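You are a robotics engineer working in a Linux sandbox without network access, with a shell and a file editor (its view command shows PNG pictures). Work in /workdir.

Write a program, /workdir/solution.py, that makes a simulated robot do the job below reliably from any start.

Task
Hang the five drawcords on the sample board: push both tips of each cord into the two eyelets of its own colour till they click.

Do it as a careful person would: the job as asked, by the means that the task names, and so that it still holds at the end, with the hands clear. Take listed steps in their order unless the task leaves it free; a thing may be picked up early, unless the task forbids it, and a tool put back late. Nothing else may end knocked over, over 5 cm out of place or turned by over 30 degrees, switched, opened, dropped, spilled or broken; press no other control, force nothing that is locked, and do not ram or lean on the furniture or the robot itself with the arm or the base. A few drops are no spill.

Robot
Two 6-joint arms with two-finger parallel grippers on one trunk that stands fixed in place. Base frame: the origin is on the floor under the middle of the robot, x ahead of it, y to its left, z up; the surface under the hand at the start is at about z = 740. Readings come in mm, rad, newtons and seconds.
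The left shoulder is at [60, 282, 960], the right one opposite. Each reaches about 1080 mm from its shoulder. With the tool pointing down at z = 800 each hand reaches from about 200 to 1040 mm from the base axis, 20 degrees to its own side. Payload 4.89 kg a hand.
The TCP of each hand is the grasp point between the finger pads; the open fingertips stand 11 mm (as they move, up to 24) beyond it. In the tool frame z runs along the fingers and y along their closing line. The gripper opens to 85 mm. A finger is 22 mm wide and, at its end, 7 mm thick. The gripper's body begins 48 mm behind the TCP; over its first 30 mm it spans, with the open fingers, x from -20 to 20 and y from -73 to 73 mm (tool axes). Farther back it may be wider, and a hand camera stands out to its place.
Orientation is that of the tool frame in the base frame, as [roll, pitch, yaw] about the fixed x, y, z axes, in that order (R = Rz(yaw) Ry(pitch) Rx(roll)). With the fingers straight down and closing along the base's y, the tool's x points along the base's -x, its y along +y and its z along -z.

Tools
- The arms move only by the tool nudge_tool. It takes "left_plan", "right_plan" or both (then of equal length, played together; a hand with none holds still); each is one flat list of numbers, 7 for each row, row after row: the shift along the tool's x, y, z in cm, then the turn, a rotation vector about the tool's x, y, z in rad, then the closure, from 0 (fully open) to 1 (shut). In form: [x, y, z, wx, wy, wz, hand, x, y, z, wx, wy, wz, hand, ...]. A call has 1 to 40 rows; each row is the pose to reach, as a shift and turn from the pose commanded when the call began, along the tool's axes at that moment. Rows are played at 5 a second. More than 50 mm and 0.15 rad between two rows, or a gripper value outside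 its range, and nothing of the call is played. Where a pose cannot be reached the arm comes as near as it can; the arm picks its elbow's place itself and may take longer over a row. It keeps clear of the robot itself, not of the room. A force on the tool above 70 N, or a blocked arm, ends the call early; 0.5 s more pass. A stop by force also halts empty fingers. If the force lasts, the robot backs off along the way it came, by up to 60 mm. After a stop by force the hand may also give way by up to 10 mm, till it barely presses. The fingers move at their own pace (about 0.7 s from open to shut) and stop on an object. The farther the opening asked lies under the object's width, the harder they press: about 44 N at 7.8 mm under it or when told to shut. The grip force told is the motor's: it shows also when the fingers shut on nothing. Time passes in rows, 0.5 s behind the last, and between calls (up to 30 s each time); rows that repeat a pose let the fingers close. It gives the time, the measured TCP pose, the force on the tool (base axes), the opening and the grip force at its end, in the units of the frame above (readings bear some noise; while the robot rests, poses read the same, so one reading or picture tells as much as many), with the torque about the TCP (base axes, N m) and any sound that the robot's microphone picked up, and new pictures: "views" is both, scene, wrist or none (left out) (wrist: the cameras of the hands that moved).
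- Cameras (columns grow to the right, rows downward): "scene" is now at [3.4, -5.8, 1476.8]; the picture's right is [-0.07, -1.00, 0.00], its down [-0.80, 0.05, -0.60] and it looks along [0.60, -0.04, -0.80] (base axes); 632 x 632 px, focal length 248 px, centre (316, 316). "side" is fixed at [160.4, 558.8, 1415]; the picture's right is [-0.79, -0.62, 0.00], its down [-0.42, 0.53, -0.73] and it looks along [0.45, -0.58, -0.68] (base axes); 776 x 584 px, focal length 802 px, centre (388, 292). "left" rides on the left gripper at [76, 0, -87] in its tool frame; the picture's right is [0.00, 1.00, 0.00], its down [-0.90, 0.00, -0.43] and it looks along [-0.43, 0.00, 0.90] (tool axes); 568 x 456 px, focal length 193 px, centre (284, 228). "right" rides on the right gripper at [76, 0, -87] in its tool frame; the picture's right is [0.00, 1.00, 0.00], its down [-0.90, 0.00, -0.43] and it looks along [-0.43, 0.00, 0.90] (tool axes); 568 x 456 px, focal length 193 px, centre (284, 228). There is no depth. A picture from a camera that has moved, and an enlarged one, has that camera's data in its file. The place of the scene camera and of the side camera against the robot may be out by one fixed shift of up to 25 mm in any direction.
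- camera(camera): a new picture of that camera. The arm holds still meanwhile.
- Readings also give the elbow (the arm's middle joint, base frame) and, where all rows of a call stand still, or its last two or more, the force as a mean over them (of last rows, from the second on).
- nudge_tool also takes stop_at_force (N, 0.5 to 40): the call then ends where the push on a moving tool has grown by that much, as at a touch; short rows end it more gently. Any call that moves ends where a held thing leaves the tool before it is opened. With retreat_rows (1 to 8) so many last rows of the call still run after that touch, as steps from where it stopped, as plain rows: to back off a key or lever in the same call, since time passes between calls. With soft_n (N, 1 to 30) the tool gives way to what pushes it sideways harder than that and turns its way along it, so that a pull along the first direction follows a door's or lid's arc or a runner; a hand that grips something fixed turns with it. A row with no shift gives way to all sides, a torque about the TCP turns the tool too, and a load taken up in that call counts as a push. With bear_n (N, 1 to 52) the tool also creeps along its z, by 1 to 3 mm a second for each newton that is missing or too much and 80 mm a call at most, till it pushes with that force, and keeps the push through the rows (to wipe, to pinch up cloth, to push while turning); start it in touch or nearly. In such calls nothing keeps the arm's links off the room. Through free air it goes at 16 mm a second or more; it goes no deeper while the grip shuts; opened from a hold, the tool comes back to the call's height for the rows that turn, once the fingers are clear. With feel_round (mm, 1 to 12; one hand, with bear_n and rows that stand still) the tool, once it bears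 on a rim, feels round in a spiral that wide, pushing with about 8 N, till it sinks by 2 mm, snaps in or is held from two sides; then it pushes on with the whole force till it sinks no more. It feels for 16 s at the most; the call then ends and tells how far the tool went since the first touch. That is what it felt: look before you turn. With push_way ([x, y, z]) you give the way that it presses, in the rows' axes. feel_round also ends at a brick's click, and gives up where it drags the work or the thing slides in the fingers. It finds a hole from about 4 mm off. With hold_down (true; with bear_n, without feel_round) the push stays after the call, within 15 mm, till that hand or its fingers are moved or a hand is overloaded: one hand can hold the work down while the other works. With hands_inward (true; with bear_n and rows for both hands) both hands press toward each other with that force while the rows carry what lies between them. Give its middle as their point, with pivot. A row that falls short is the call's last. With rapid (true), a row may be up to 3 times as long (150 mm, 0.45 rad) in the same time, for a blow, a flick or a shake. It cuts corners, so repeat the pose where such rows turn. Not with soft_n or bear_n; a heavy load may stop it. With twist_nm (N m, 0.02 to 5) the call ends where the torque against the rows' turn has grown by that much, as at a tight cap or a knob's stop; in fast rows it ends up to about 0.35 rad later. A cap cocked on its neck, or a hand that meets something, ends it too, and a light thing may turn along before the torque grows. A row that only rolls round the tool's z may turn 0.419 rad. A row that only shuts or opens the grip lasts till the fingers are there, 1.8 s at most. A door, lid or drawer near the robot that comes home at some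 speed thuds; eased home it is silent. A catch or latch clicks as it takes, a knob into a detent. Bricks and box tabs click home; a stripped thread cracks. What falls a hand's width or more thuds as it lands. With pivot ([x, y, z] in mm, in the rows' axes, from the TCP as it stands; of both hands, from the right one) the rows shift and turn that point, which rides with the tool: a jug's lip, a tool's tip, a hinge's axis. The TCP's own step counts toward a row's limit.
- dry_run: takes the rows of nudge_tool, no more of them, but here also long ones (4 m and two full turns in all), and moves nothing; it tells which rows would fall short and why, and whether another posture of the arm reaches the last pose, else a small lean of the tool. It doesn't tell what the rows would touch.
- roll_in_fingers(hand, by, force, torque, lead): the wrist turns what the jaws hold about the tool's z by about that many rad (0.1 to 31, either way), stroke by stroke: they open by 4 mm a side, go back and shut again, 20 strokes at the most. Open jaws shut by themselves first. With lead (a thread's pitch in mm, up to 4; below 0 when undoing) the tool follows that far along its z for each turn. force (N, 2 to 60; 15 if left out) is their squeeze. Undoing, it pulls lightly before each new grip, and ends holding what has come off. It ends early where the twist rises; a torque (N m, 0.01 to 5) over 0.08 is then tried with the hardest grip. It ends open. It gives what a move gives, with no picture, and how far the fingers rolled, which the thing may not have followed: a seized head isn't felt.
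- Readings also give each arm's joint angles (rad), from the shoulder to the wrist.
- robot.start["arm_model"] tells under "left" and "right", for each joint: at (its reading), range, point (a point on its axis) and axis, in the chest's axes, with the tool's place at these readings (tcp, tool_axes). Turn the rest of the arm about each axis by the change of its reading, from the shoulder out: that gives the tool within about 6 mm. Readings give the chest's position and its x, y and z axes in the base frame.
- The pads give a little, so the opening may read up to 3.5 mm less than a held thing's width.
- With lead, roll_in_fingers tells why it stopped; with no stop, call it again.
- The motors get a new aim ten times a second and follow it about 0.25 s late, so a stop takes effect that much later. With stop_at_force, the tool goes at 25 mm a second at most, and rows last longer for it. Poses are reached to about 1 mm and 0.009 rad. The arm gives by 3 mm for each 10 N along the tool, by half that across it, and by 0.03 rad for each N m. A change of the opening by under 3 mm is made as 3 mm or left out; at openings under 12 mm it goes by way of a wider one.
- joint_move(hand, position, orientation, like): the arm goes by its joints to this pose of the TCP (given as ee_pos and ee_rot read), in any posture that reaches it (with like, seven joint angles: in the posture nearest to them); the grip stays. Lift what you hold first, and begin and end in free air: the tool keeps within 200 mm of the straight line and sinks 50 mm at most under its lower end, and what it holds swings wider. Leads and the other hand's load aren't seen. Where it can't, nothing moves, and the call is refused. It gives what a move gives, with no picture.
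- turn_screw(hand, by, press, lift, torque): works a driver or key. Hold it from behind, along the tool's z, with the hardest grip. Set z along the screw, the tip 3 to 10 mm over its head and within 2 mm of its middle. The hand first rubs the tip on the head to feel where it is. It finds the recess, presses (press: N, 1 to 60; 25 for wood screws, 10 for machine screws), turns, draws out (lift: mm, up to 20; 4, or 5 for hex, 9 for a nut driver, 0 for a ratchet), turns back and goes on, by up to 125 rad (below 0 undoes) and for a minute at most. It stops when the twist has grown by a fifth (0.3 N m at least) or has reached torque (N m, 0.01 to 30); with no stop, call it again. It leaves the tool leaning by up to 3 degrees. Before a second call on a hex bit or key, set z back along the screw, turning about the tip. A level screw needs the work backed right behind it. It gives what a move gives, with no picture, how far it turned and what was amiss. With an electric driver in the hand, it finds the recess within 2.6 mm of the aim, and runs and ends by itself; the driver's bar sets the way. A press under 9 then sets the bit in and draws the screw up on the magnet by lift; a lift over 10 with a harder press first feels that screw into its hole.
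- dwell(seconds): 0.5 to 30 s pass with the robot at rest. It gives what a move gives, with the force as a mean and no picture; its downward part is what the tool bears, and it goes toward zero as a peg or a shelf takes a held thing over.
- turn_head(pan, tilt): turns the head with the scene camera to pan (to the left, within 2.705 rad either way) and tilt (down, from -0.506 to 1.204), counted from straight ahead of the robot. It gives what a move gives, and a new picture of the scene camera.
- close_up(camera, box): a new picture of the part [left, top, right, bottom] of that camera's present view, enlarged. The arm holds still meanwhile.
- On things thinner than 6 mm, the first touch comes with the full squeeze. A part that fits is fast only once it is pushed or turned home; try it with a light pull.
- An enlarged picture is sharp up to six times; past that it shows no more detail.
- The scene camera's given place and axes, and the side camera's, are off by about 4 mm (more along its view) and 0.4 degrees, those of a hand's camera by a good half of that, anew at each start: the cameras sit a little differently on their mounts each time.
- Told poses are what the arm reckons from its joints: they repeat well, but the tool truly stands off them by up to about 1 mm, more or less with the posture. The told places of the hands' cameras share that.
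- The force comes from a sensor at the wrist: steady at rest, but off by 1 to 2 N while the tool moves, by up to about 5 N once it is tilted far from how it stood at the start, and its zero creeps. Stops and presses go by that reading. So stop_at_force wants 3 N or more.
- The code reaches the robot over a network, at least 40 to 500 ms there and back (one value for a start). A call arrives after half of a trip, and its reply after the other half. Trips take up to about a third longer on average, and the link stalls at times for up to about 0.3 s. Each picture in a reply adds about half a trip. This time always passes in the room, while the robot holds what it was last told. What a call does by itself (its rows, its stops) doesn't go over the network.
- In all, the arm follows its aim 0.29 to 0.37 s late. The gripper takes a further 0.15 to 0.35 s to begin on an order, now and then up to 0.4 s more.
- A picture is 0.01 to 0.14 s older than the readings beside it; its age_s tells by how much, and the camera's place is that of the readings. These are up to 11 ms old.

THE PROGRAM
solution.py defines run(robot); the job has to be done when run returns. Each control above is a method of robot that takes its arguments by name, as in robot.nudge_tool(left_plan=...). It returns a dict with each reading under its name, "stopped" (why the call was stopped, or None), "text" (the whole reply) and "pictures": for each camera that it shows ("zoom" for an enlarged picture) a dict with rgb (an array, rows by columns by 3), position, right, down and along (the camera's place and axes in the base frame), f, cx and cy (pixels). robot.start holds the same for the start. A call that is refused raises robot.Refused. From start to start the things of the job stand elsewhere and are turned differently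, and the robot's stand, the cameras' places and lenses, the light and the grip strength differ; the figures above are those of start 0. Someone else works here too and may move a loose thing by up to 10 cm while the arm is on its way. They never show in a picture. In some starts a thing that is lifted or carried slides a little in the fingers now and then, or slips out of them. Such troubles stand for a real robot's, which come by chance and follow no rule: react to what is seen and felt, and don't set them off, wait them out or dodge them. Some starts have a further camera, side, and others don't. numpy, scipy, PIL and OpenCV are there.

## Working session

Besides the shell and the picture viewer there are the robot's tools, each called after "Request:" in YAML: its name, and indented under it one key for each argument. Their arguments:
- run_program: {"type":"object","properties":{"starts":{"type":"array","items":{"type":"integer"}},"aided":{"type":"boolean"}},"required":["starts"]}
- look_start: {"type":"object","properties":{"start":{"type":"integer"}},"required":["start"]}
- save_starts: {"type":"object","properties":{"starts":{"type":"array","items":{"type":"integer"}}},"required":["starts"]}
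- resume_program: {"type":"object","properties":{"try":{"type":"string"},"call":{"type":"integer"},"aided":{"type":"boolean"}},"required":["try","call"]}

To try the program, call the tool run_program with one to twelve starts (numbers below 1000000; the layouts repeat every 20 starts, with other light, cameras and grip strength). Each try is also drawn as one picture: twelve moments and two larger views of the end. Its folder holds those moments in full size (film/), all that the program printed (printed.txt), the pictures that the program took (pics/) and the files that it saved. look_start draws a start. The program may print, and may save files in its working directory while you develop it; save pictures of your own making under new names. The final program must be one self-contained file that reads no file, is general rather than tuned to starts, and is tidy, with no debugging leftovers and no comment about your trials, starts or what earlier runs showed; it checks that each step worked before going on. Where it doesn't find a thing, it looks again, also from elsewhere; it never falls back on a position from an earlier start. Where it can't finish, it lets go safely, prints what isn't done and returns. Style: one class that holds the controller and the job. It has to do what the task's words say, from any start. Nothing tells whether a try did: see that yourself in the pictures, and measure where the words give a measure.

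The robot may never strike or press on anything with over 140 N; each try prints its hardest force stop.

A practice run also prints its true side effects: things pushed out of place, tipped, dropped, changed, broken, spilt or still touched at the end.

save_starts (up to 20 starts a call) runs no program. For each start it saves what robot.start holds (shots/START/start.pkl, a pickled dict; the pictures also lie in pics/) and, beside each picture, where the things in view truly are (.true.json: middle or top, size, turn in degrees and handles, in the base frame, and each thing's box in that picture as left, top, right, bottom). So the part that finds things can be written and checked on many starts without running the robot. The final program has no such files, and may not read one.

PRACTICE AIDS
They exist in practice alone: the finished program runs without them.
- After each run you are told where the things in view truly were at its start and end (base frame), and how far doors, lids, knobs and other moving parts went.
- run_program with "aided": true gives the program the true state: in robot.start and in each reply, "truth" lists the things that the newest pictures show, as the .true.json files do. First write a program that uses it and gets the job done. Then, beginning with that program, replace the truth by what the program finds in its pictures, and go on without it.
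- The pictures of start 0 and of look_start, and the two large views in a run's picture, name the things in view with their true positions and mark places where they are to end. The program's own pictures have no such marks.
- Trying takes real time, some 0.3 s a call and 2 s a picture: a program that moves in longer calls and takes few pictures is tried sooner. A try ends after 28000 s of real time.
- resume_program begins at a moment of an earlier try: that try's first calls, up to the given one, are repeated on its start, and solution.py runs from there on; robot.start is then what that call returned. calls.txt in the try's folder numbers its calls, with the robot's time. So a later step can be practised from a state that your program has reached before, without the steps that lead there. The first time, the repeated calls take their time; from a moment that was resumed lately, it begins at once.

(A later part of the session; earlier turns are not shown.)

View /workdir/view/s1.png

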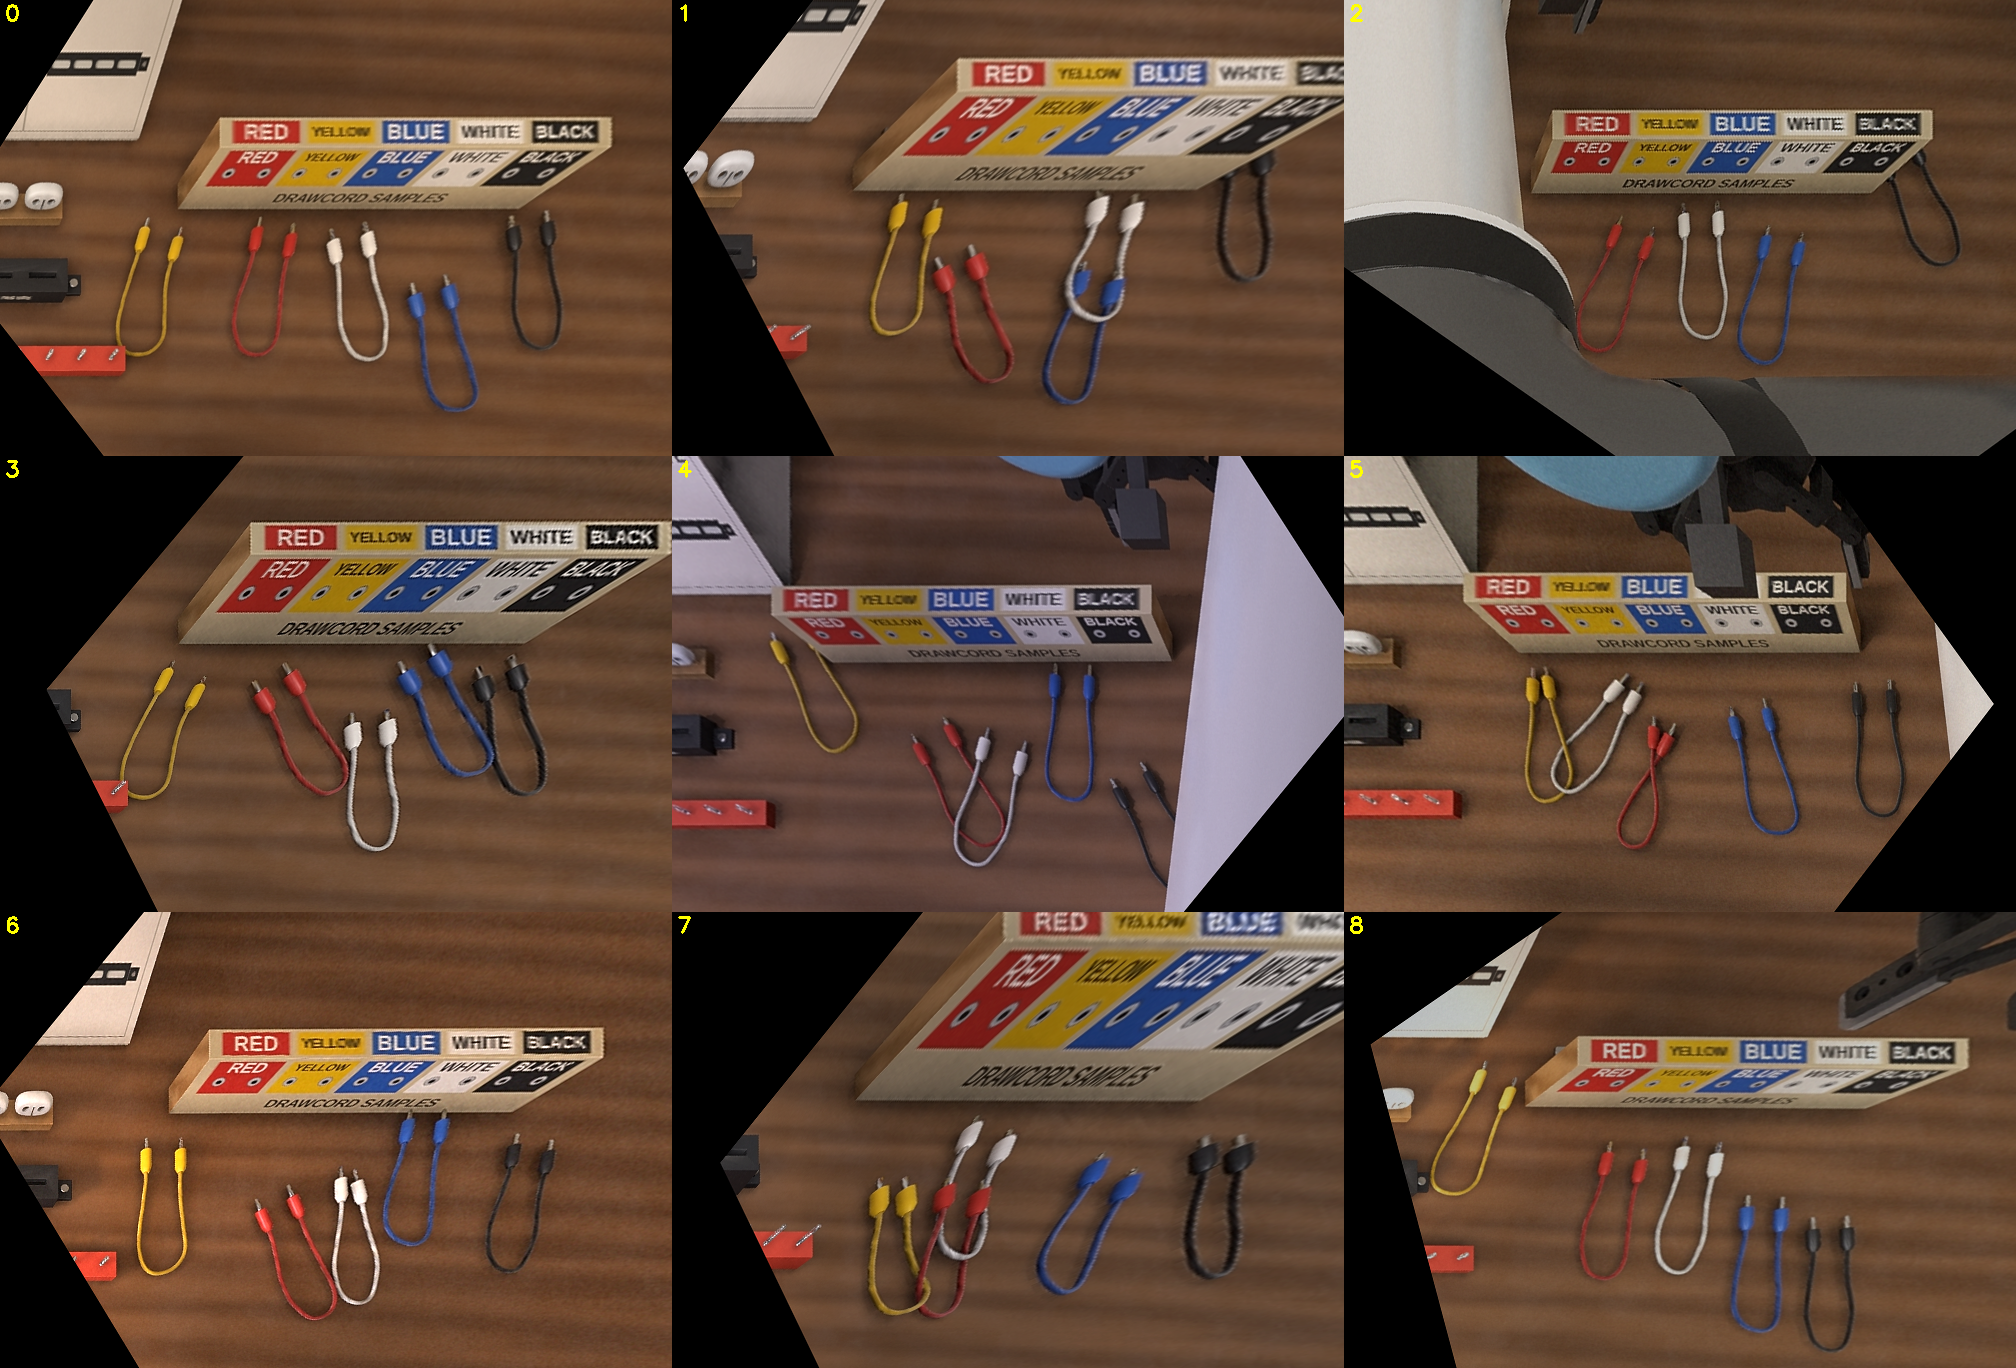

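View /workdir/view/s2.png

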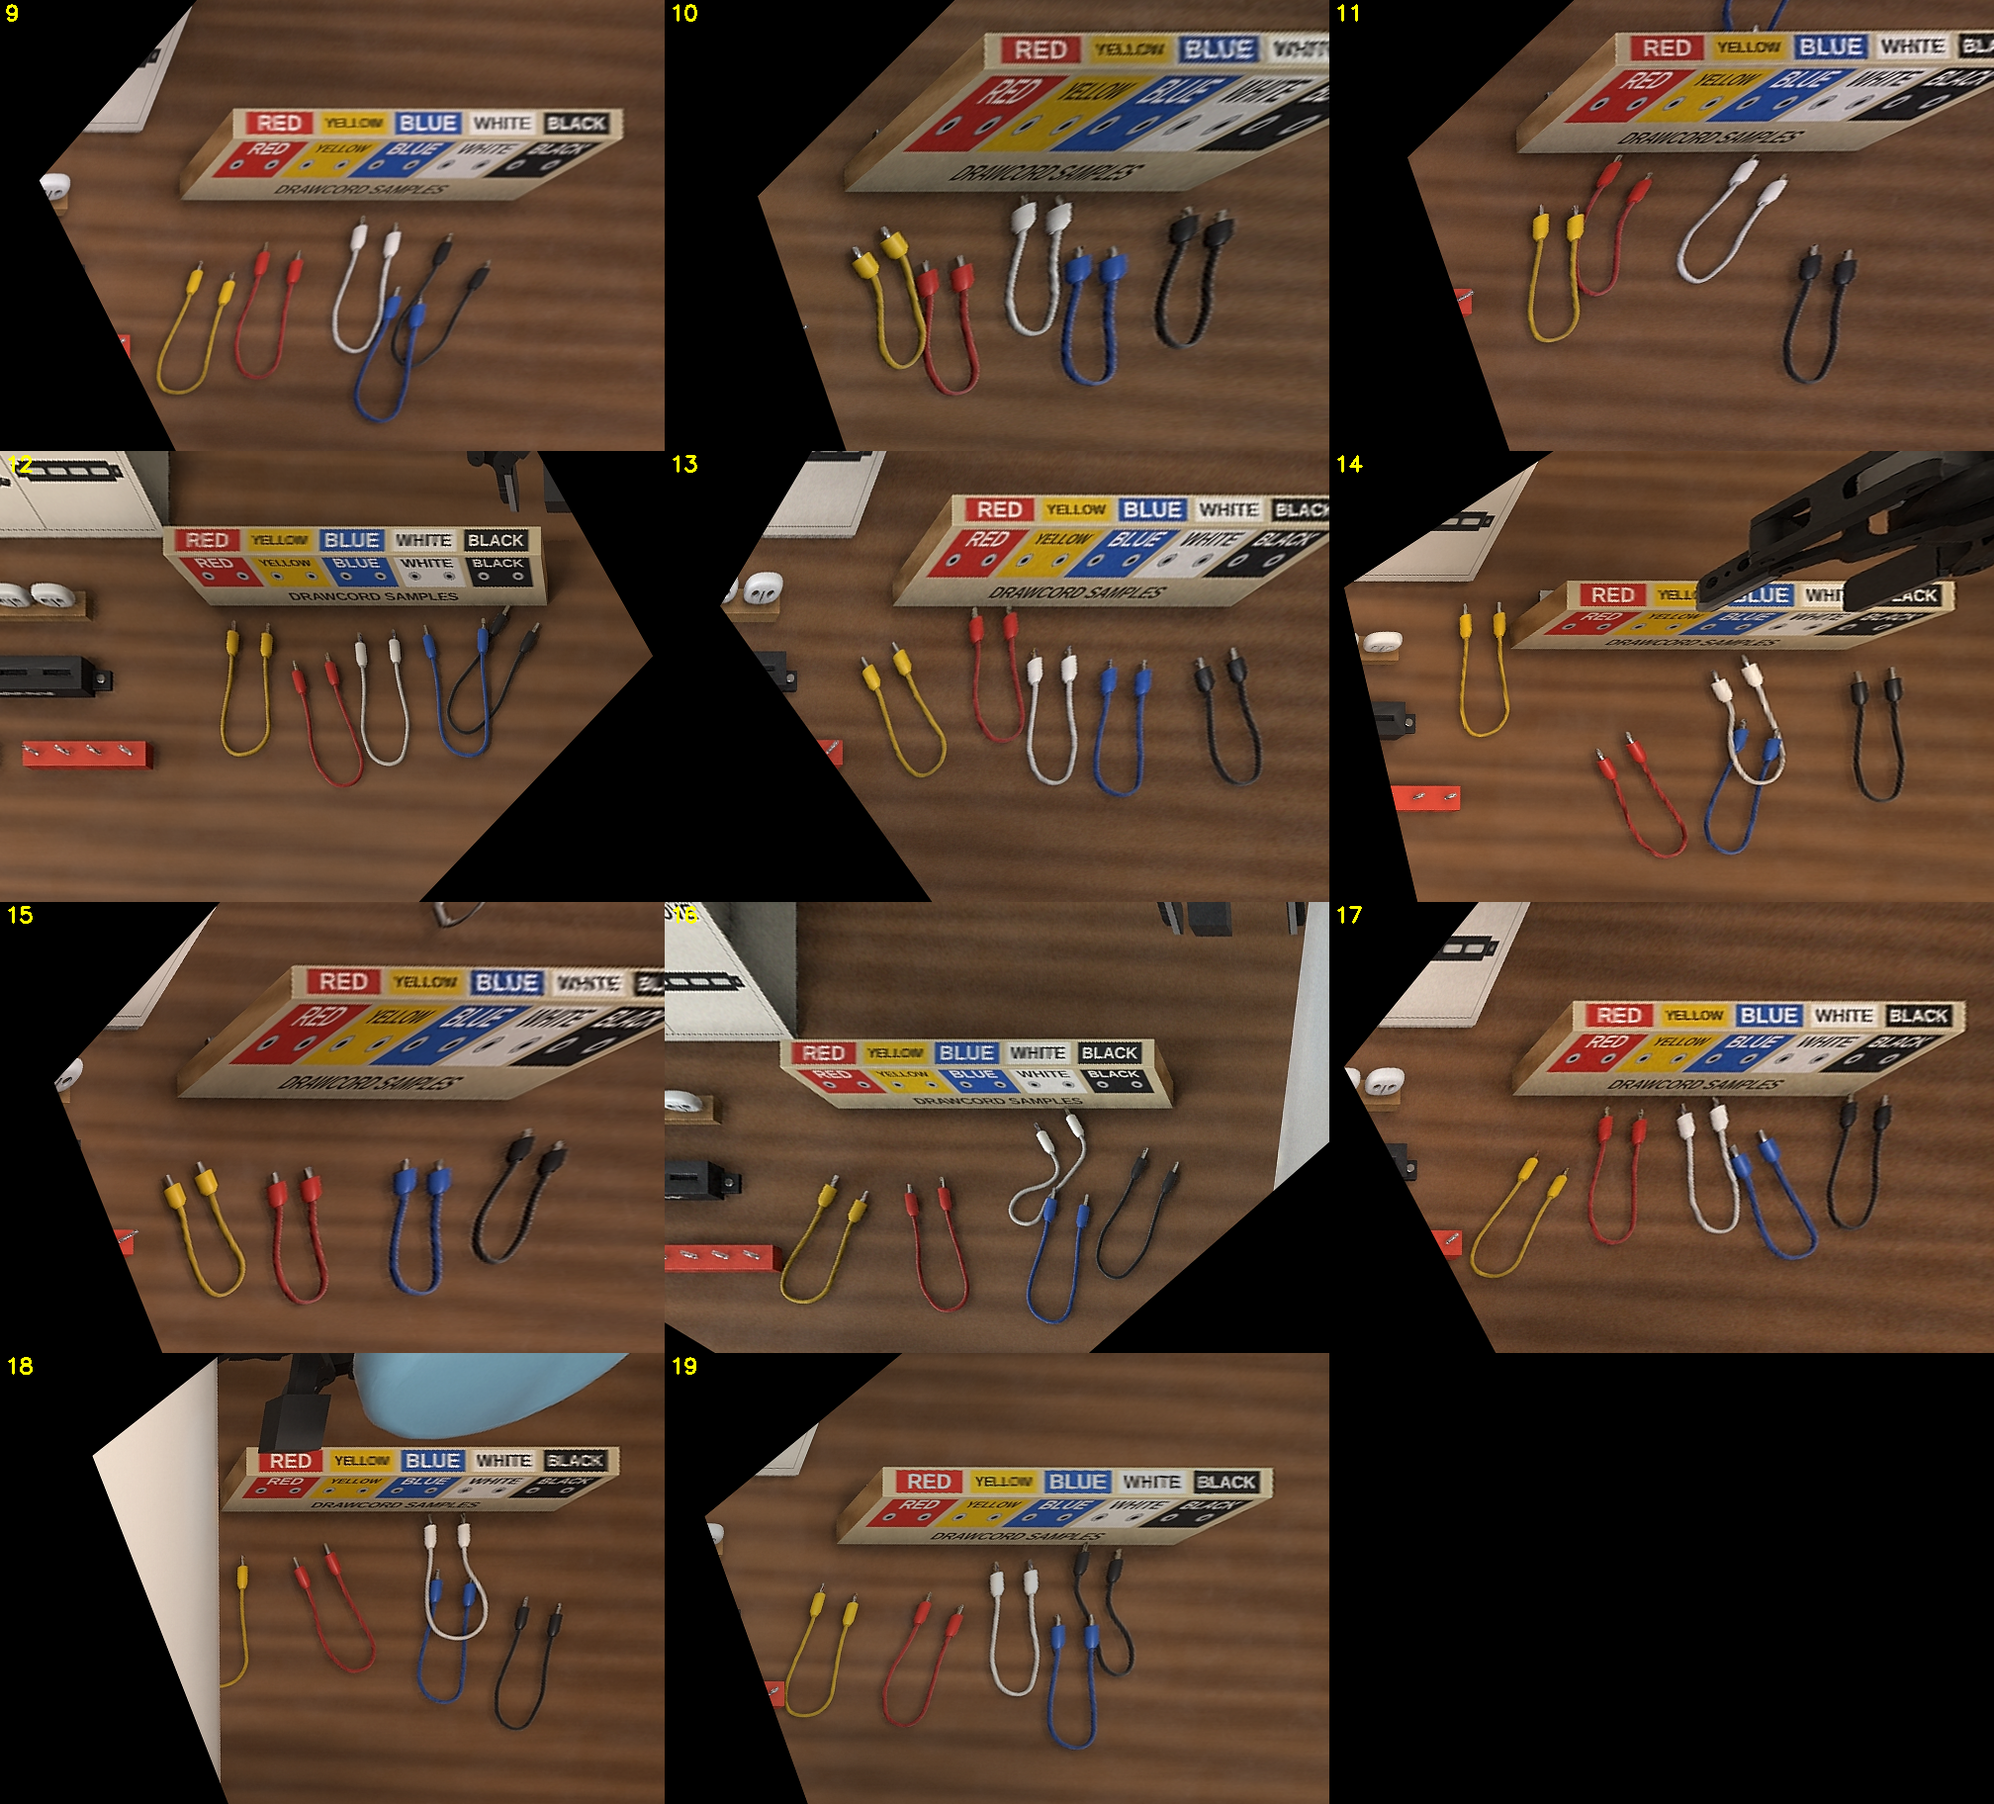

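```bash
cd /workdir; cat > solution.py <<'EOF'
import numpy as np, pickle, os, time
from scipy.spatial.transform import Rotation as Rot

def frame(yaw=0.0, lean=0.0):
    down = np.diag([-1.0, 1.0, -1.0])
    return Rot.from_euler('z', yaw).as_matrix() @ Rot.from_euler('y', -lean).as_matrix() @ down

class X:
    def __init__(s, robot):
        s.r = robot; s.last = robot.start; s.n = 0; s.log = []
    def pose(s, h):
        return np.array(s.last[h+'_ee_pos']), Rot.from_euler('xyz', s.last[h+'_ee_rot']).as_matrix()
    def keep(s, out):
        s.log.append(out)
        if 'right_ee_pos' in out: s.last = out
        return out
    def go(s, h, p, R, grip=0.0, step=40, **kw):
        p0, R0 = s.pose(h)
        d = R0.T @ (np.array(p) - p0); w = Rot.from_matrix(R0.T @ R).as_rotvec()
        n = int(max(1, np.ceil(np.linalg.norm(d)/step), np.ceil(np.linalg.norm(w)/0.12)))
        rows = []
        for i in range(1, n+1): rows += list(d*i/n/10) + list(w*i/n) + [grip]
        out = s.keep(s.r.nudge_tool(**{h+'_plan': [float(a) for a in rows]}, **kw))
        print('go', h, np.round(p,1), '->', out[h+'_ee_pos'], out[h+'_ee_rot'], out[h+'_contact_force'], out[h+'_gripper_width'], out['stopped'], out['clock'])
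        return out

def run(robot):
    print(os.getcwd(), os.listdir('.'), os.path.exists('/workdir/shots'))
    x = X(robot)
    t=time.time()
    o = x.go('left', [450, 450, 1080], frame())
    print(o['text'])
    o = x.go('right', [560, -30, 1000], frame(), views='wrist')
    print(o['text'], list(o.keys()))
    o = x.keep(robot.close_up(camera='scene', box=[200, 240, 400, 360])); print(o['text'], o['pictures']['zoom']['rgb'].shape, list(o.keys()))
    o = x.keep(robot.close_up(camera='right', box=[84, 100, 484, 260])); print(o['text'], o['pictures']['zoom']['rgb'].shape)
    o = x.go('right', [640, 0, 850], frame(0, 0.3), views='wrist')
    o = x.go('right', [650, 0, 800], frame(0, 0.0), grip=0.86, views='wrist')
    o = x.keep(robot.close_up(camera='right', box=[234, 240, 334, 340])); print(o['text'], o['pictures']['zoom']['rgb'].shape)
    o = x.go('right', [647, 68, 800], frame(-0.19, 0.0), grip=0.65, views='wrist')
    o = x.keep(robot.close_up(camera='right', box=[224, 180, 344, 300])); print(o['text'], o['pictures']['zoom']['rgb'].shape)
    pickle.dump(x.log, open('log.pkl', 'wb'))
EOF
```

```text
(no output)
```

Request:
run_program:
  starts: [0]
  aided: true

```text
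start 0: the program ran to its end; ended at 13 s after 9 calls; force stops 0; side effects: none; picture: runs/002_start0/film.png
truly, at the start (base frame, mm): red drawcord middle [566.0, 104.0, 743.0]; red cord tip middle [655.0, 109.0, 746.0], turned -101.0 degrees; red cord tip middle [647.0, 68.0, 746.0], turned -101.0 degrees; yellow drawcord middle [564.0, 246.0, 743.0]; yellow cord tip middle [654.0, 247.0, 746.0], turned -106.0 degrees; yellow cord tip middle [643.0, 207.0, 746.0], turned -106.0 degrees; blue drawcord middle [496.0, -127.0, 743.0]; blue cord tip middle [574.0, -85.0, 746.0], turned -75.0 degrees; blue cord tip middle [585.0, -125.0, 746.0], turned -75.0 degrees; white drawcord middle [560.0, -23.0, 743.0]; white cord tip middle [640.0, 15.0, 746.0], turned -78.0 degrees; white cord tip middle [649.0, -26.0, 746.0], turned -78.0 degrees; black drawcord middle [573.0, -237.0, 743.0]; black cord tip middle [656.0, -204.0, 746.0], turned -82.0 degrees; black cord tip middle [662.0, -245.0, 746.0], turned -82.0 degrees; large lock housing middle [685.0, 374.0, 766.0], turned -90.0 degrees
truly, at the end (base frame, mm): red drawcord middle [566.0, 104.0, 743.0]; red cord tip middle [655.0, 109.0, 746.0], turned -101.0 degrees; red cord tip middle [647.0, 68.0, 746.0], turned -101.0 degrees; yellow drawcord middle [564.0, 246.0, 743.0]; yellow cord tip middle [654.0, 247.0, 746.0], turned -106.0 degrees; yellow cord tip middle [643.0, 207.0, 746.0], turned -106.0 degrees; blue drawcord middle [496.0, -127.0, 743.0]; blue cord tip middle [574.0, -85.0, 746.0], turned -75.0 degrees; blue cord tip middle [585.0, -125.0, 746.0], turned -75.0 degrees; white drawcord middle [560.0, -23.0, 743.0]; white cord tip middle [640.0, 15.0, 746.0], turned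 -78.0 degrees; white cord tip middle [649.0, -26.0, 746.0], turned -78.0 degrees; black drawcord middle [573.0, -237.0, 743.0]; black cord tip middle [656.0, -204.0, 746.0], turned -82.0 degrees; black cord tip middle [662.0, -245.0, 746.0], turned -82.0 degrees; large lock spring middle [500.0, 290.0, 763.0], turned -90.0 degrees
49.0, 361.8, 1367.1]
right_ee_pos: [572.2, -199.9, 1016.4]
right_ee_rot: [3.142, 0.0, 3.142]
right_contact_force: [-0.2, -0.2, 0.2]
right_moment: [0.03, -0.01, 0.01]
right_gripper_width: 85.3
right_grip_force: 0.1
right_joint angles: [0.162, 0.161, 0.0, 1.723, 1.885, 1.571, 0.162]
right_elbow: [125.9, -402.0, 1379.0]
left joints allow a turn about the tool's z of: [2.618, -3.491]
chest position: [-0.1, 0.0, 959.9]
chest axes: [[1.0, 0.0001, 0.0], [-0.0001, 1.0, 0.0], [0.0, 0.0, 1.0]]
head pan, tilt: [-0.066, 0.929]
go right [ 560  -30 1000] -> [560.5, -29.9, 1000.2] [-3.14, 0.0, 3.142] [0.0, -0.2, 0.1] 85.3 None 4.0
clock: 4.0
left_ee_pos: [449.8, 449.6, 1080.3]
left_ee_rot: [-3.141, 0.0, -3.141]
left_contact_force: [0.1, -0.5, -0.2]
left_moment: [0.09, 0.0, 0.01]
left_gripper_width: 85.3
left_grip_force: 0.1
left_joint angles: [-0.426, -0.291, 0.0, 1.977, 1.686, 1.571, -0.426]
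left_elbow: [-47.9, 363.0, 1367.0]
right_ee_pos: [560.5, -29.9, 1000.2]
right_ee_rot: [-3.14, 0.0, 3.142]
right_contact_force: [0.0, -0.2, 0.1]
right_moment: [0.02, -0.01, 0.01]
right_gripper_width: 85.3
right_grip_force: 0.1
right_joint angles: [0.45, 0.351, 0.0, 1.522, 1.873, 1.573, 0.45]
right_elbow: [188.9, -350.0, 1359.1]
right joints allow a turn about the tool's z of: [2.618, -3.491]
chest position: [-0.1, 0.0, 959.9]
chest axes: [[1.0, 0.0001, 0.0], [-0.0001, 1.0, 0.0], [0.0, 0.0, 1.0]]
head pan, tilt: [-0.066, 0.929] ['stopped', 'text', 'clock', 'left_ee_pos', 'left_ee_rot', 'left_contact_force', 'left_moment', 'left_gripper_width', 'left_grip_force', 'left_joint angles', 'left_elbow', 'right_ee_pos', 'right_ee_rot', 'right_contact_force', 'right_moment', 'right_gripper_width', 'right_grip_force', 'right_joint angles', 'right_elbow', "right joints allow a turn about the tool's z of", 'chest position', 'chest axes', 'head pan, tilt', 'truth', 'pictures']
3.16 times; it has an f, cx and cy of its own (632, 632, 3) ['stopped', 'text', '3.16 times; it has an f, cx and cy of its own', 'truth', 'pictures']
1.42 times; it has an f, cx and cy of its own (456, 568, 3)
go right [640   0 850] -> [640.1, -0.4, 850.5] [-3.142, 0.297, 3.142] [1.5, -0.2, 0.6] 85.3 None 7.2
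go right [650   0 800] -> [650.1, 0.5, 799.9] [-3.14, 0.005, 3.141] [0.1, -0.1, 0.1] 11.9 None 9.6
4.56 times; it has an f, cx and cy of its own (456, 568, 3)
go right [647  68 800] -> [646.7, 67.7, 800.1] [3.136, -0.005, 2.952] [0.1, 0.2, -0.1] 29.9 None 12.3
3.80 times; it has an f, cx and cy of its own (456, 568, 3)
```

```bash
cd /workdir; ls -R runs/002_start0 | head -70; head -3 runs/002_start0/printed.txt; cat runs/002_start0/calls.txt | cut -c1-200; ls
```

```text
runs/002_start0:
calls.txt
film
film.png
log.pkl
pics
printed.txt
solution.py

runs/002_start0/film:
00_0s.png
01_0s.png
02_5s.png
03_5s.png
04_5s.png
05_5s.png
06_10s.png
07_10s.png
08_10s.png
09_10s.png
10_13s.png
11_13s.png

runs/002_start0/pics:
000_left.json
000_left.png
000_right.json
000_right.png
000_scene.json
000_scene.png
000_side.json
000_side.png
002_right.json
002_right.png
003_zoom.json
003_zoom.png
004_zoom.json
004_zoom.png
006_right.json
006_right.png
007_right.json
007_right.png
008_zoom.json
008_zoom.png
010_right.json
010_right.png
011_zoom.json
011_zoom.png
/workdir/runs/002_start0 ['.link', 'solution.py', 'printed.txt', 'pics'] True
go left [ 450  450 1080] -> [449.7, 450.0, 1079.9] [-3.138, 0.003, 3.141] [-0.3, -0.4, 0.4] 85.3 None 2.0
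clock: 2.0
1 2.0 s nudge_tool
2 4.0 s nudge_tool
3 4.5 s close_up
4 5.0 s close_up
5 7.2 s nudge_tool
6 9.6 s nudge_tool
7 10.1 s close_up
8 12.3 s nudge_tool
9 12.8 s close_up
pics
runs
shots
solution.py
start0
view
```

```bash
cd /workdir; cat > mont.py <<'EOF'
import sys, cv2, numpy as np
def mont(files, out, cols=3, size=None):
    ims=[cv2.imread(f) if isinstance(f,str) else f for f in files]
    h=size[1] if size else max(i.shape[0] for i in ims); w=size[0] if size else max(i.shape[1] for i in ims)
    res=[]
    for f,i in zip(files,ims):
        k=min(h/i.shape[0], w/i.shape[1])
        if k<1 or size: i=cv2.resize(i,(int(i.shape[1]*k),int(i.shape[0]*k)),interpolation=cv2.INTER_AREA if k<1 else cv2.INTER_CUBIC)
        c=np.zeros((h,w,3),'u1'); c[:i.shape[0],:i.shape[1]]=i
        if isinstance(f,str): cv2.putText(c,f.split('/')[-1][:-4],(4,16),0,0.5,(0,255,255),1)
        res.append(c)
    while len(res)%cols: res.append(res[0]*0)
    cv2.imwrite(out,np.vstack([np.hstack(res[r:r+cols]) for r in range(0,len(res),cols)]))
if __name__=='__main__':
    a=sys.argv[1:]
    size=None
    if 'x' in a[1]: cols,w,h=map(int,a[1].split('x')); size=(w,h)
    else: cols=int(a[1])
    mont(a[2:],a[0],cols,size)
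EOF
cd runs/002_start0/pics; python3 ../../../mont.py ../../../view/m.png 4x500x400 002_right.png 003_zoom.png 004_zoom.png 006_right.png 007_right.png 008_zoom.png 010_right.png 011_zoom.png; cat 003_zoom.json 004_zoom.json 008_zoom.json
```

```text
{"position": [3.4, -5.9, 1476.8], "right": [-0.0654, -0.9979, 0.0], "down": [-0.7992, 0.0524, -0.5988], "along": [0.5975, -0.0391, -0.8009], "f": 785.0, "cx": 366.6, "cy": 366.6, "age_s": 0.017}{"position": [484.4, -30.7, 1087.3], "right": [0.0006, 1.0, 0.0006], "down": [0.9026, -0.0008, 0.4304], "along": [0.4304, 0.0003, -0.9026], "f": 274.5, "cx": 284.0, "cy": 296.2, "age_s": 0.031}{"position": [573.8, 0.0, 886.5], "right": [0.0007, 1.0, -0.0012], "down": [0.9003, -0.0001, 0.4352], "along": [0.4352, -0.0014, -0.9003], "f": 881.5, "cx": 284.0, "cy": -54.7, "age_s": 0.017}
```

View /workdir/view/m.png

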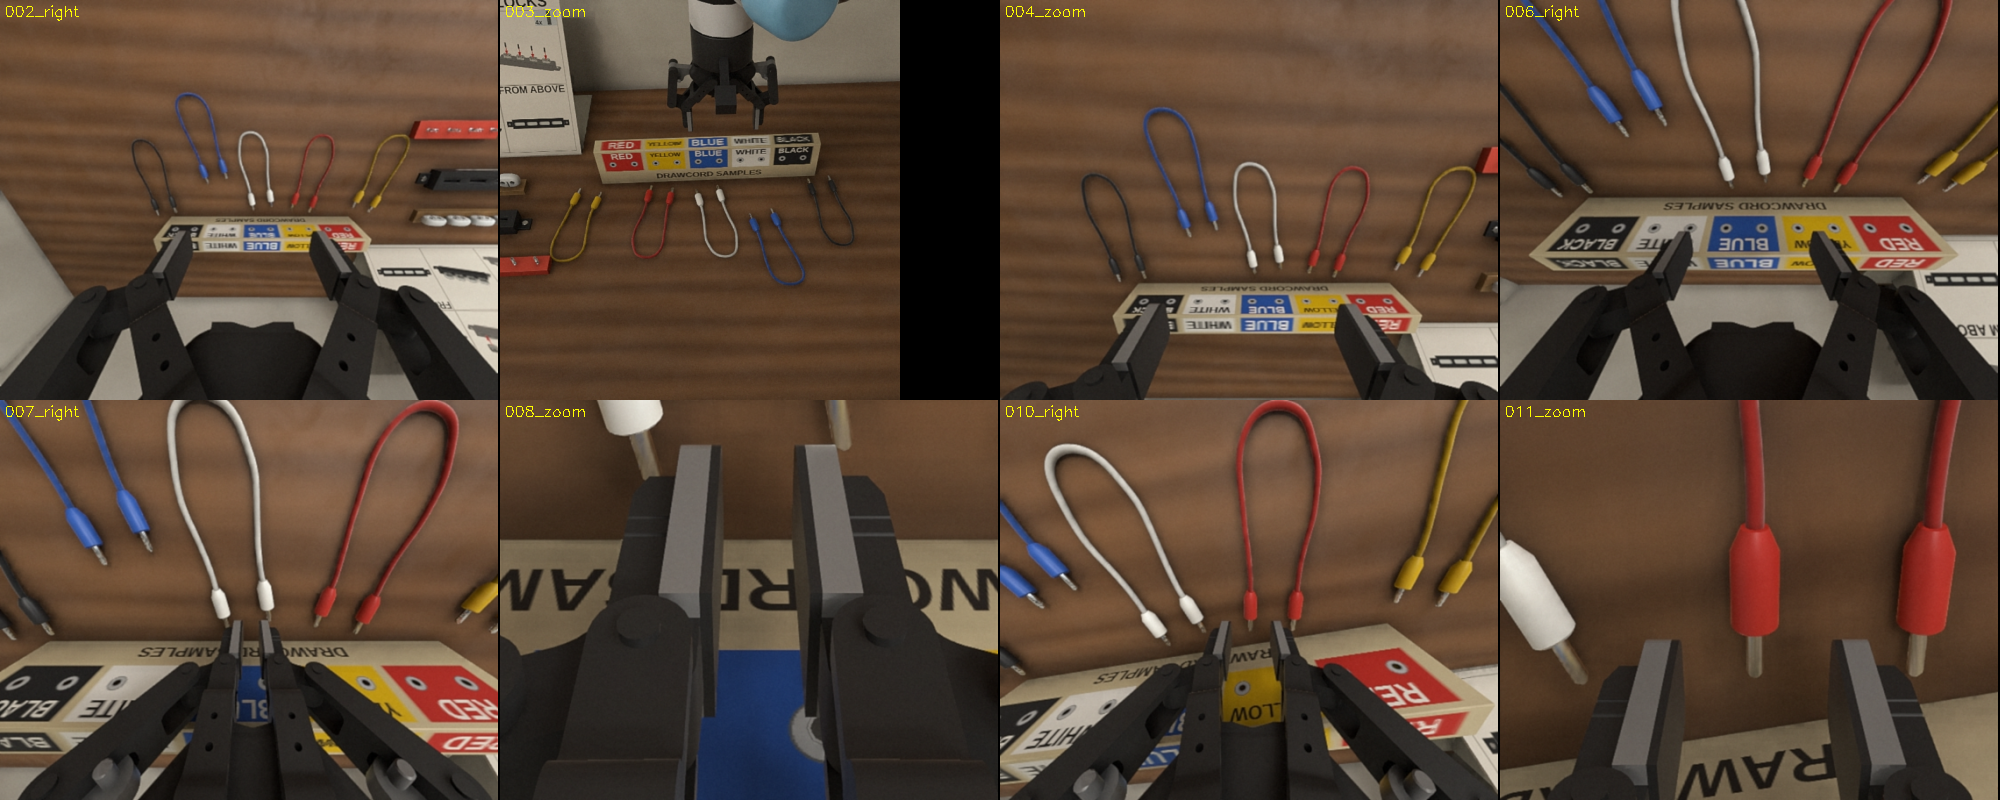

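```bash
cd /workdir; cat > util.py <<'EOF'
import numpy as np, cv2, json, pickle
def load(path):
    p=json.load(open(path+'.json'))
    for k in ('position','right','down','along'): p[k]=np.array(p[k])
    p['rgb']=cv2.imread(path+'.png')[:,:,::-1].copy()
    return p
def proj(p,P):
    d=np.asarray(P,float)-p['position']; z=d@p['along']
    return np.stack([p['cx']+p['f']*(d@p['right'])/z,p['cy']+p['f']*(d@p['down'])/z],-1)
def ray(p,u,v):
    return p['along']+(u-p['cx'])/p['f']*p['right']+(v-p['cy'])/p['f']*p['down']
def rect(p,o,a,b,w,h,s):
    i,j=np.meshgrid(np.arange(int(w*s)),np.arange(int(h*s)))
    P=np.array(o,float)+i[...,None]/s*np.array(a,float)+j[...,None]/s*np.array(b,float)
    uv=proj(p,P).astype('f4')-0.5
    return cv2.remap(p['rgb'],uv[...,0],uv[...,1],cv2.INTER_CUBIC)
def save(f,im): cv2.imwrite(f,im[:,:,::-1])
EOF
python3 -c "
from util import *
d='runs/002_start0/pics/'
rows=[]
for n in ['000_side','003_zoom','004_zoom','006_right','007_right']:
    p=load(d+n)
    im=rect(p,[688,220,850],[0,-1,0],[0,0,-1],480,120,3)
    for z in range(740,850,10): cv2.line(im,(0,(850-z)*3),(20,(850-z)*3),(255,255,0),1); cv2.putText(im,str(z),(22,(850-z)*3+4),0,0.35,(255,255,0))
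    for y in range(-240,220,20): cv2.line(im,((220-y)*3,0),((220-y)*3,15),(255,255,0),1); cv2.putText(im,str(y),((220-y)*3-10,26),0,0.35,(255,255,0))
    rows.append(im)
save('view/m.png',np.vstack(rows[:4]))
"
```

```text
(no output)
```

View /workdir/view/m.png

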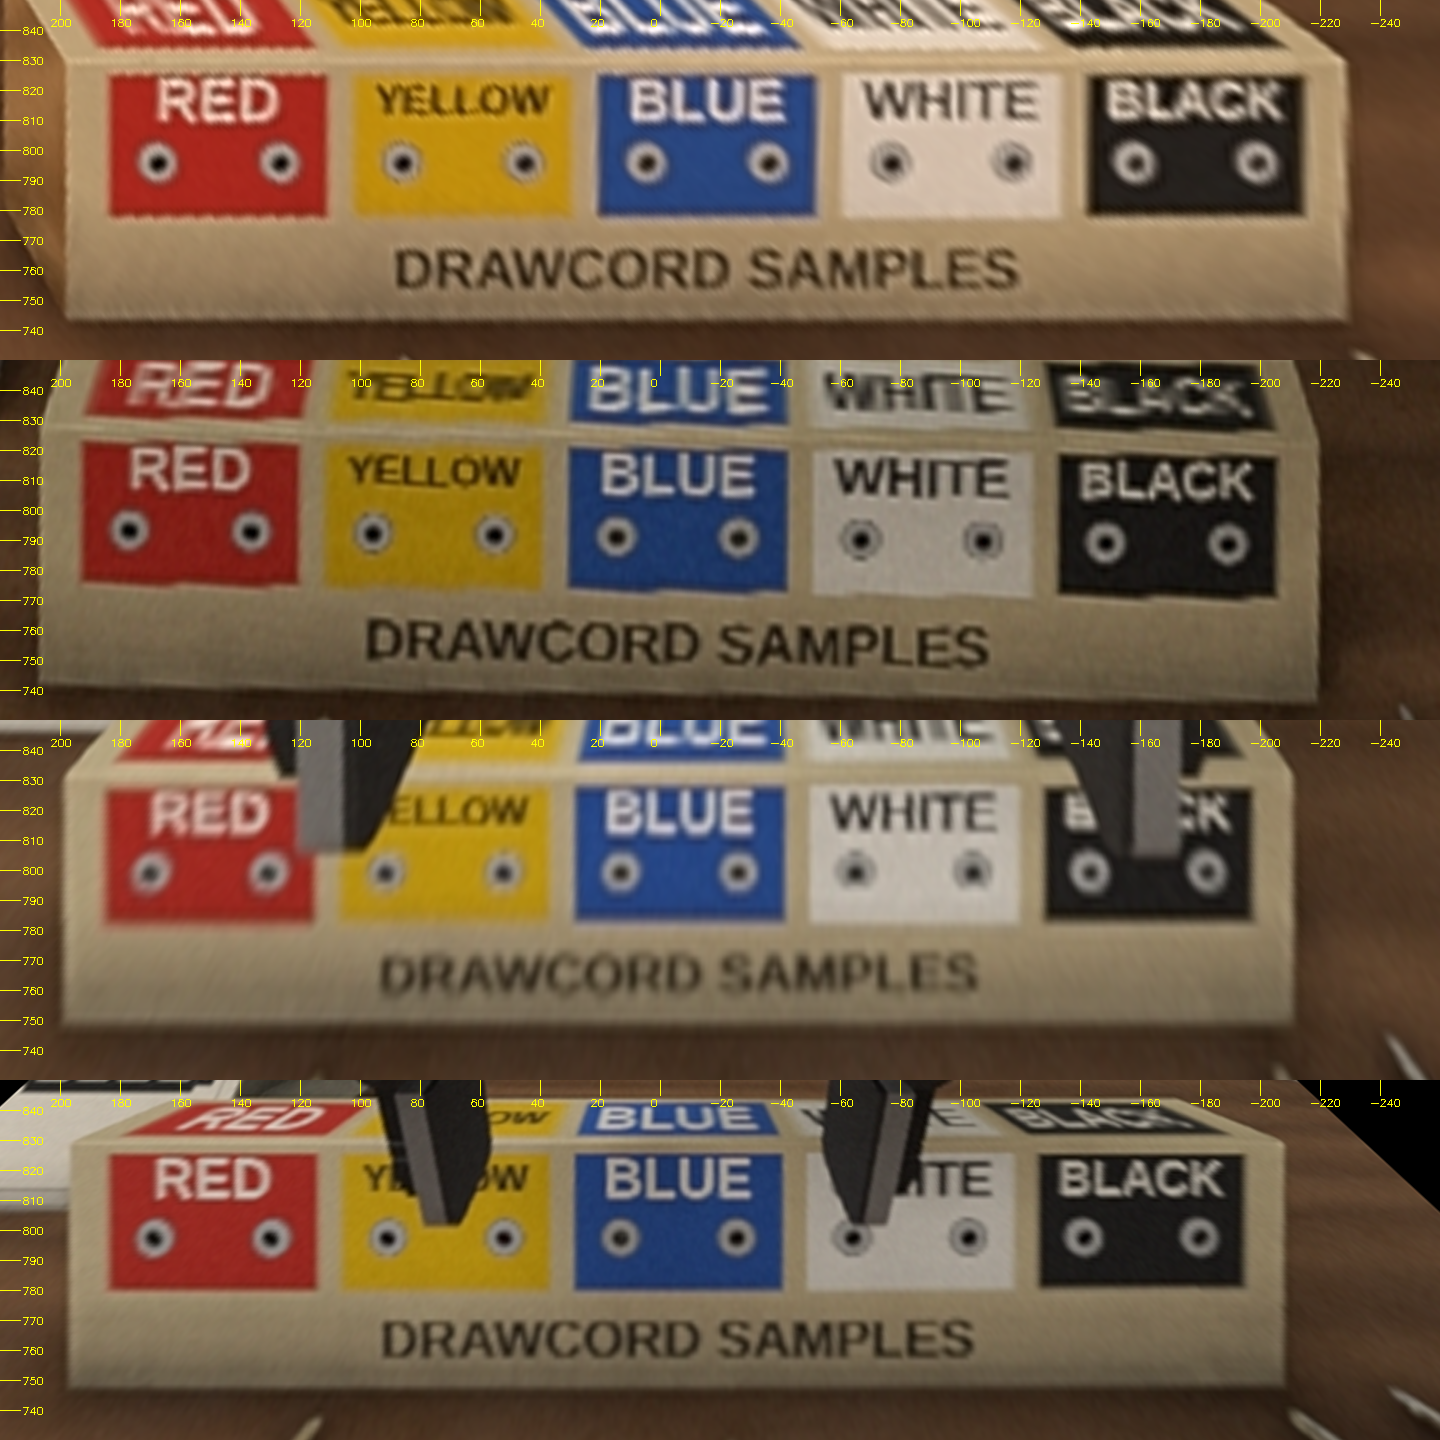

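```bash
cd /workdir; python3 -c "
from util import *
d='runs/002_start0/pics/'
# from rectified positions
def P(i,j): return np.array([688,220-i/3,850-j/3])
obs={'004_zoom':[(151,153),(1207,152),(64,304)],'006_right':[(153,157.5),(1199.5,157),(69,307)]}
for k in range(3):
    A=np.zeros((3,3));b=np.zeros(3)
    for n in obs:
        p=load(d+n); r=P(*obs[n][k])-p['position']; r/=np.linalg.norm(r); M=np.eye(3)-np.outer(r,r); A+=M; b+=M@p['position']
    print(np.linalg.solve(A,b))
for n in obs:
    p=load(d+n); c=p['position']; k=(c[2]-740)/(c[2]-P(*obs[n][2])[2]); print(c,[ (c+k*(P(*o)-c)).round(1) for o in obs[n]])
p=load(d+'011_zoom')
a=np.array([np.cos(-0.192),np.sin(-0.192),0]); b=np.array([-a[1],a[0],0])
im=rect(p,np.array([647,68,746])-40*a-15*b,a,b,80,30,16)
for x in range(-40,40,5): cv2.line(im,((x+40)*16,0),((x+40)*16,25),(255,255,0),1); cv2.putText(im,str(x),((x+40)*16-8,40),0,0.45,(255,255,0))
for y in range(-14,15,2): cv2.line(im,(0,(y+15)*16),(25,(y+15)*16),(255,255,0),1); cv2.putText(im,str(y),(28,(y+15)*16+4),0,0.45,(255,255,0))
save('view/m.png',im)
"
```

```text
[690.60040591 172.1330882  795.40608619]
[ 691.73056516 -184.81934036  794.47206922]
[691.37213589 202.05048444 743.52969664]
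[ 484.4  -30.7 1087.3] [array([693.2, 174.8, 791.6]), array([ 693.2, -186.2,  792. ]), array([693.2, 204.5, 740. ])]
[ 5.423e+02 -8.000e-01  9.118e+02] [array([694.8, 176.9, 792.2]), array([ 694.8, -188.2,  792.3]), array([694.8, 206.2, 740. ])]
```

View /workdir/view/m.png

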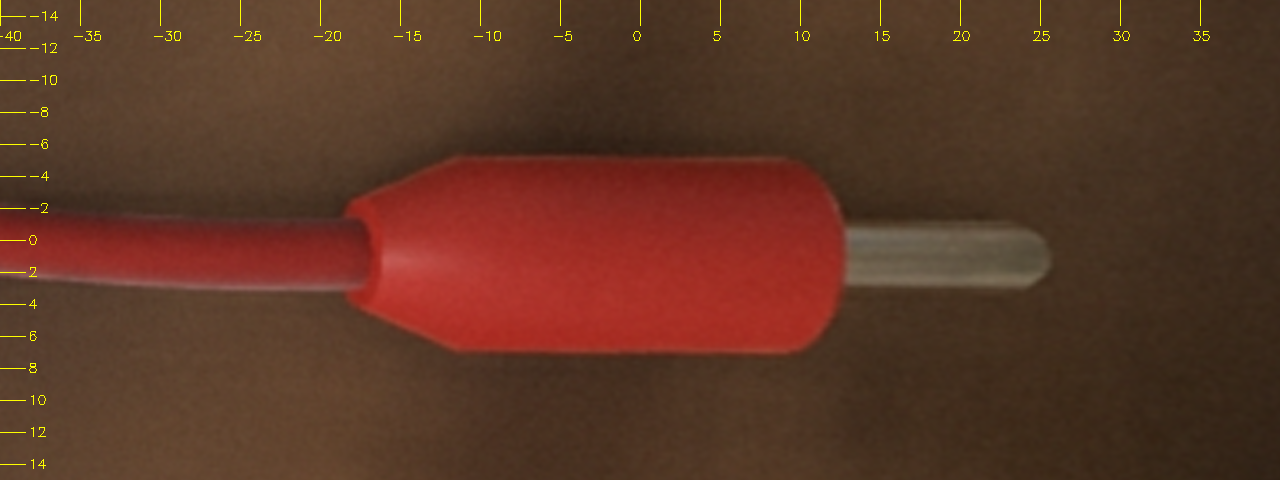

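```bash
cd /workdir; cat > xlib.py <<'EOF'
import numpy as np, pickle, os, time
from scipy.spatial.transform import Rotation as Rot

def frame(yaw=0.0, lean=0.0):
    down = np.diag([-1.0, 1.0, -1.0])
    return Rot.from_euler('z', yaw).as_matrix() @ Rot.from_euler('y', -lean).as_matrix() @ down

def proj(p,P):
    d=np.asarray(P,float)-p['position']; z=d@p['along']
    return np.stack([p['cx']+p['f']*(d@p['right'])/z,p['cy']+p['f']*(d@p['down'])/z],-1)

class X:
    def __init__(s, robot):
        s.r = robot; s.last = robot.start; s.n = 0; s.log = []; s.grip={'left':0,'right':0}; s.truth=robot.start.get('truth')
    def pose(s, h):
        return np.array(s.last[h+'_ee_pos']), Rot.from_euler('xyz', s.last[h+'_ee_rot']).as_matrix()
    def keep(s, out):
        s.log.append(out)
        if 'right_ee_pos' in out: s.last = out
        if out.get('truth'): s.truth = out['truth']
        return out
    def show(s, tag, h, out):
        extra=[l for l in out['text'].split('\n') if not l.startswith(('left','right','clock','chest','head'))]
        print(len(s.log), tag, h[0], out[h+'_ee_pos'], out[h+'_ee_rot'], 'F', out[h+'_contact_force'], 'M', out[h+'_moment'], 'w', out[h+'_gripper_width'], out[h+'_grip_force'], out['stopped'], out['clock'], extra)
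    def go(s, h, p, R, grip=None, step=40, hold=0, **kw):
        if grip is None: grip = s.grip[h]
        s.grip[h] = grip
        p0, R0 = s.pose(h)
        d = R0.T @ (np.array(p) - p0); w = Rot.from_matrix(R0.T @ R).as_rotvec()
        n = int(max(1, np.ceil(np.linalg.norm(d)/step), np.ceil(np.linalg.norm(w)/0.12)))
        rows = []
        for i in list(range(1, n+1))+[n]*hold: rows += list(d*i/n/10) + list(w*i/n) + [grip]
        out = s.keep(s.r.nudge_tool(**{h+'_plan': [float(a) for a in rows]}, **kw))
        s.show('go %s' % np.round(p,1), h, out)
        return out
    def rel(s, h, d, grip=None, step=40, hold=0, **kw):
        if grip is None: grip = s.grip[h]
        s.grip[h] = grip
        p0, R0 = s.pose(h)
        dd = R0.T @ np.array(d, float)
        n = int(max(1, np.ceil(np.linalg.norm(d)/step)))
        rows = []
        for i in list(range(1, n+1))+[n]*hold: rows += list(dd*i/n/10) + [0,0,0] + [grip]
        out = s.keep(s.r.nudge_tool(**{h+'_plan': [float(a) for a in rows]}, **kw))
        s.show('rel %s' % (d,), h, out)
        return out
    def zoom(s, cam, box):
        return s.keep(s.r.close_up(camera=cam, box=[int(b) for b in box]))
    def tips(s, col):
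        th = s.truth['things'] if isinstance(s.truth, dict) else s.truth
        return [(t['centre'], t['yaw']+90, t['tilt']) for t in th if t['name'] == col+' cord tip']
EOF
cat > solution.py <<'EOF'
import sys; sys.path.insert(0,'/workdir')
from xlib import *
def run(robot):
    x = X(robot)
    x.go('left', [450, 450, 1080], frame())
    a = np.array([np.cos(-0.192), np.sin(-0.192), 0])
    g = np.array([655, 109, 746.]) - 8.5*a
    x.go('right', [g[0]-30, g[1], 900], frame(-0.192), grip=0.68)
    x.go('right', [g[0], g[1], 790], frame(-0.192))
    x.go('right', [g[0], g[1], 755], frame(-0.192), step=2, stop_at_force=4)
    p,_ = x.pose('right')
    x.rel('right', [0,0,0], hold=2)
    x.rel('right', [0,0,1], hold=2)
    x.rel('right', [0,0,1], hold=2)
    x.rel('right', [0,0,1], hold=2)
    x.zoom('right', [234, 240, 334, 340])
    x.rel('right', [0,0,0], grip=1)
    x.zoom('right', [234, 240, 334, 340]); print(x.tips('red'))
    x.rel('right', [-20,0,50], views='wrist')
    x.zoom('right', [234, 240, 334, 340]); print(x.tips('red'))
    x.go('right', [692-29.5-10, 173.5, 793+19], frame(0), views='both'); print(x.tips('red'))
    x.zoom('right', [234, 240, 334, 340]); print(x.tips('red'))
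    x.rel('right', [7,0,0], views='wrist')
    x.zoom('right', [234, 240, 334, 340]); print(x.tips('red'))
    pickle.dump(x.log, open('log.pkl', 'wb'))
EOF
```

```text
(no output)
```

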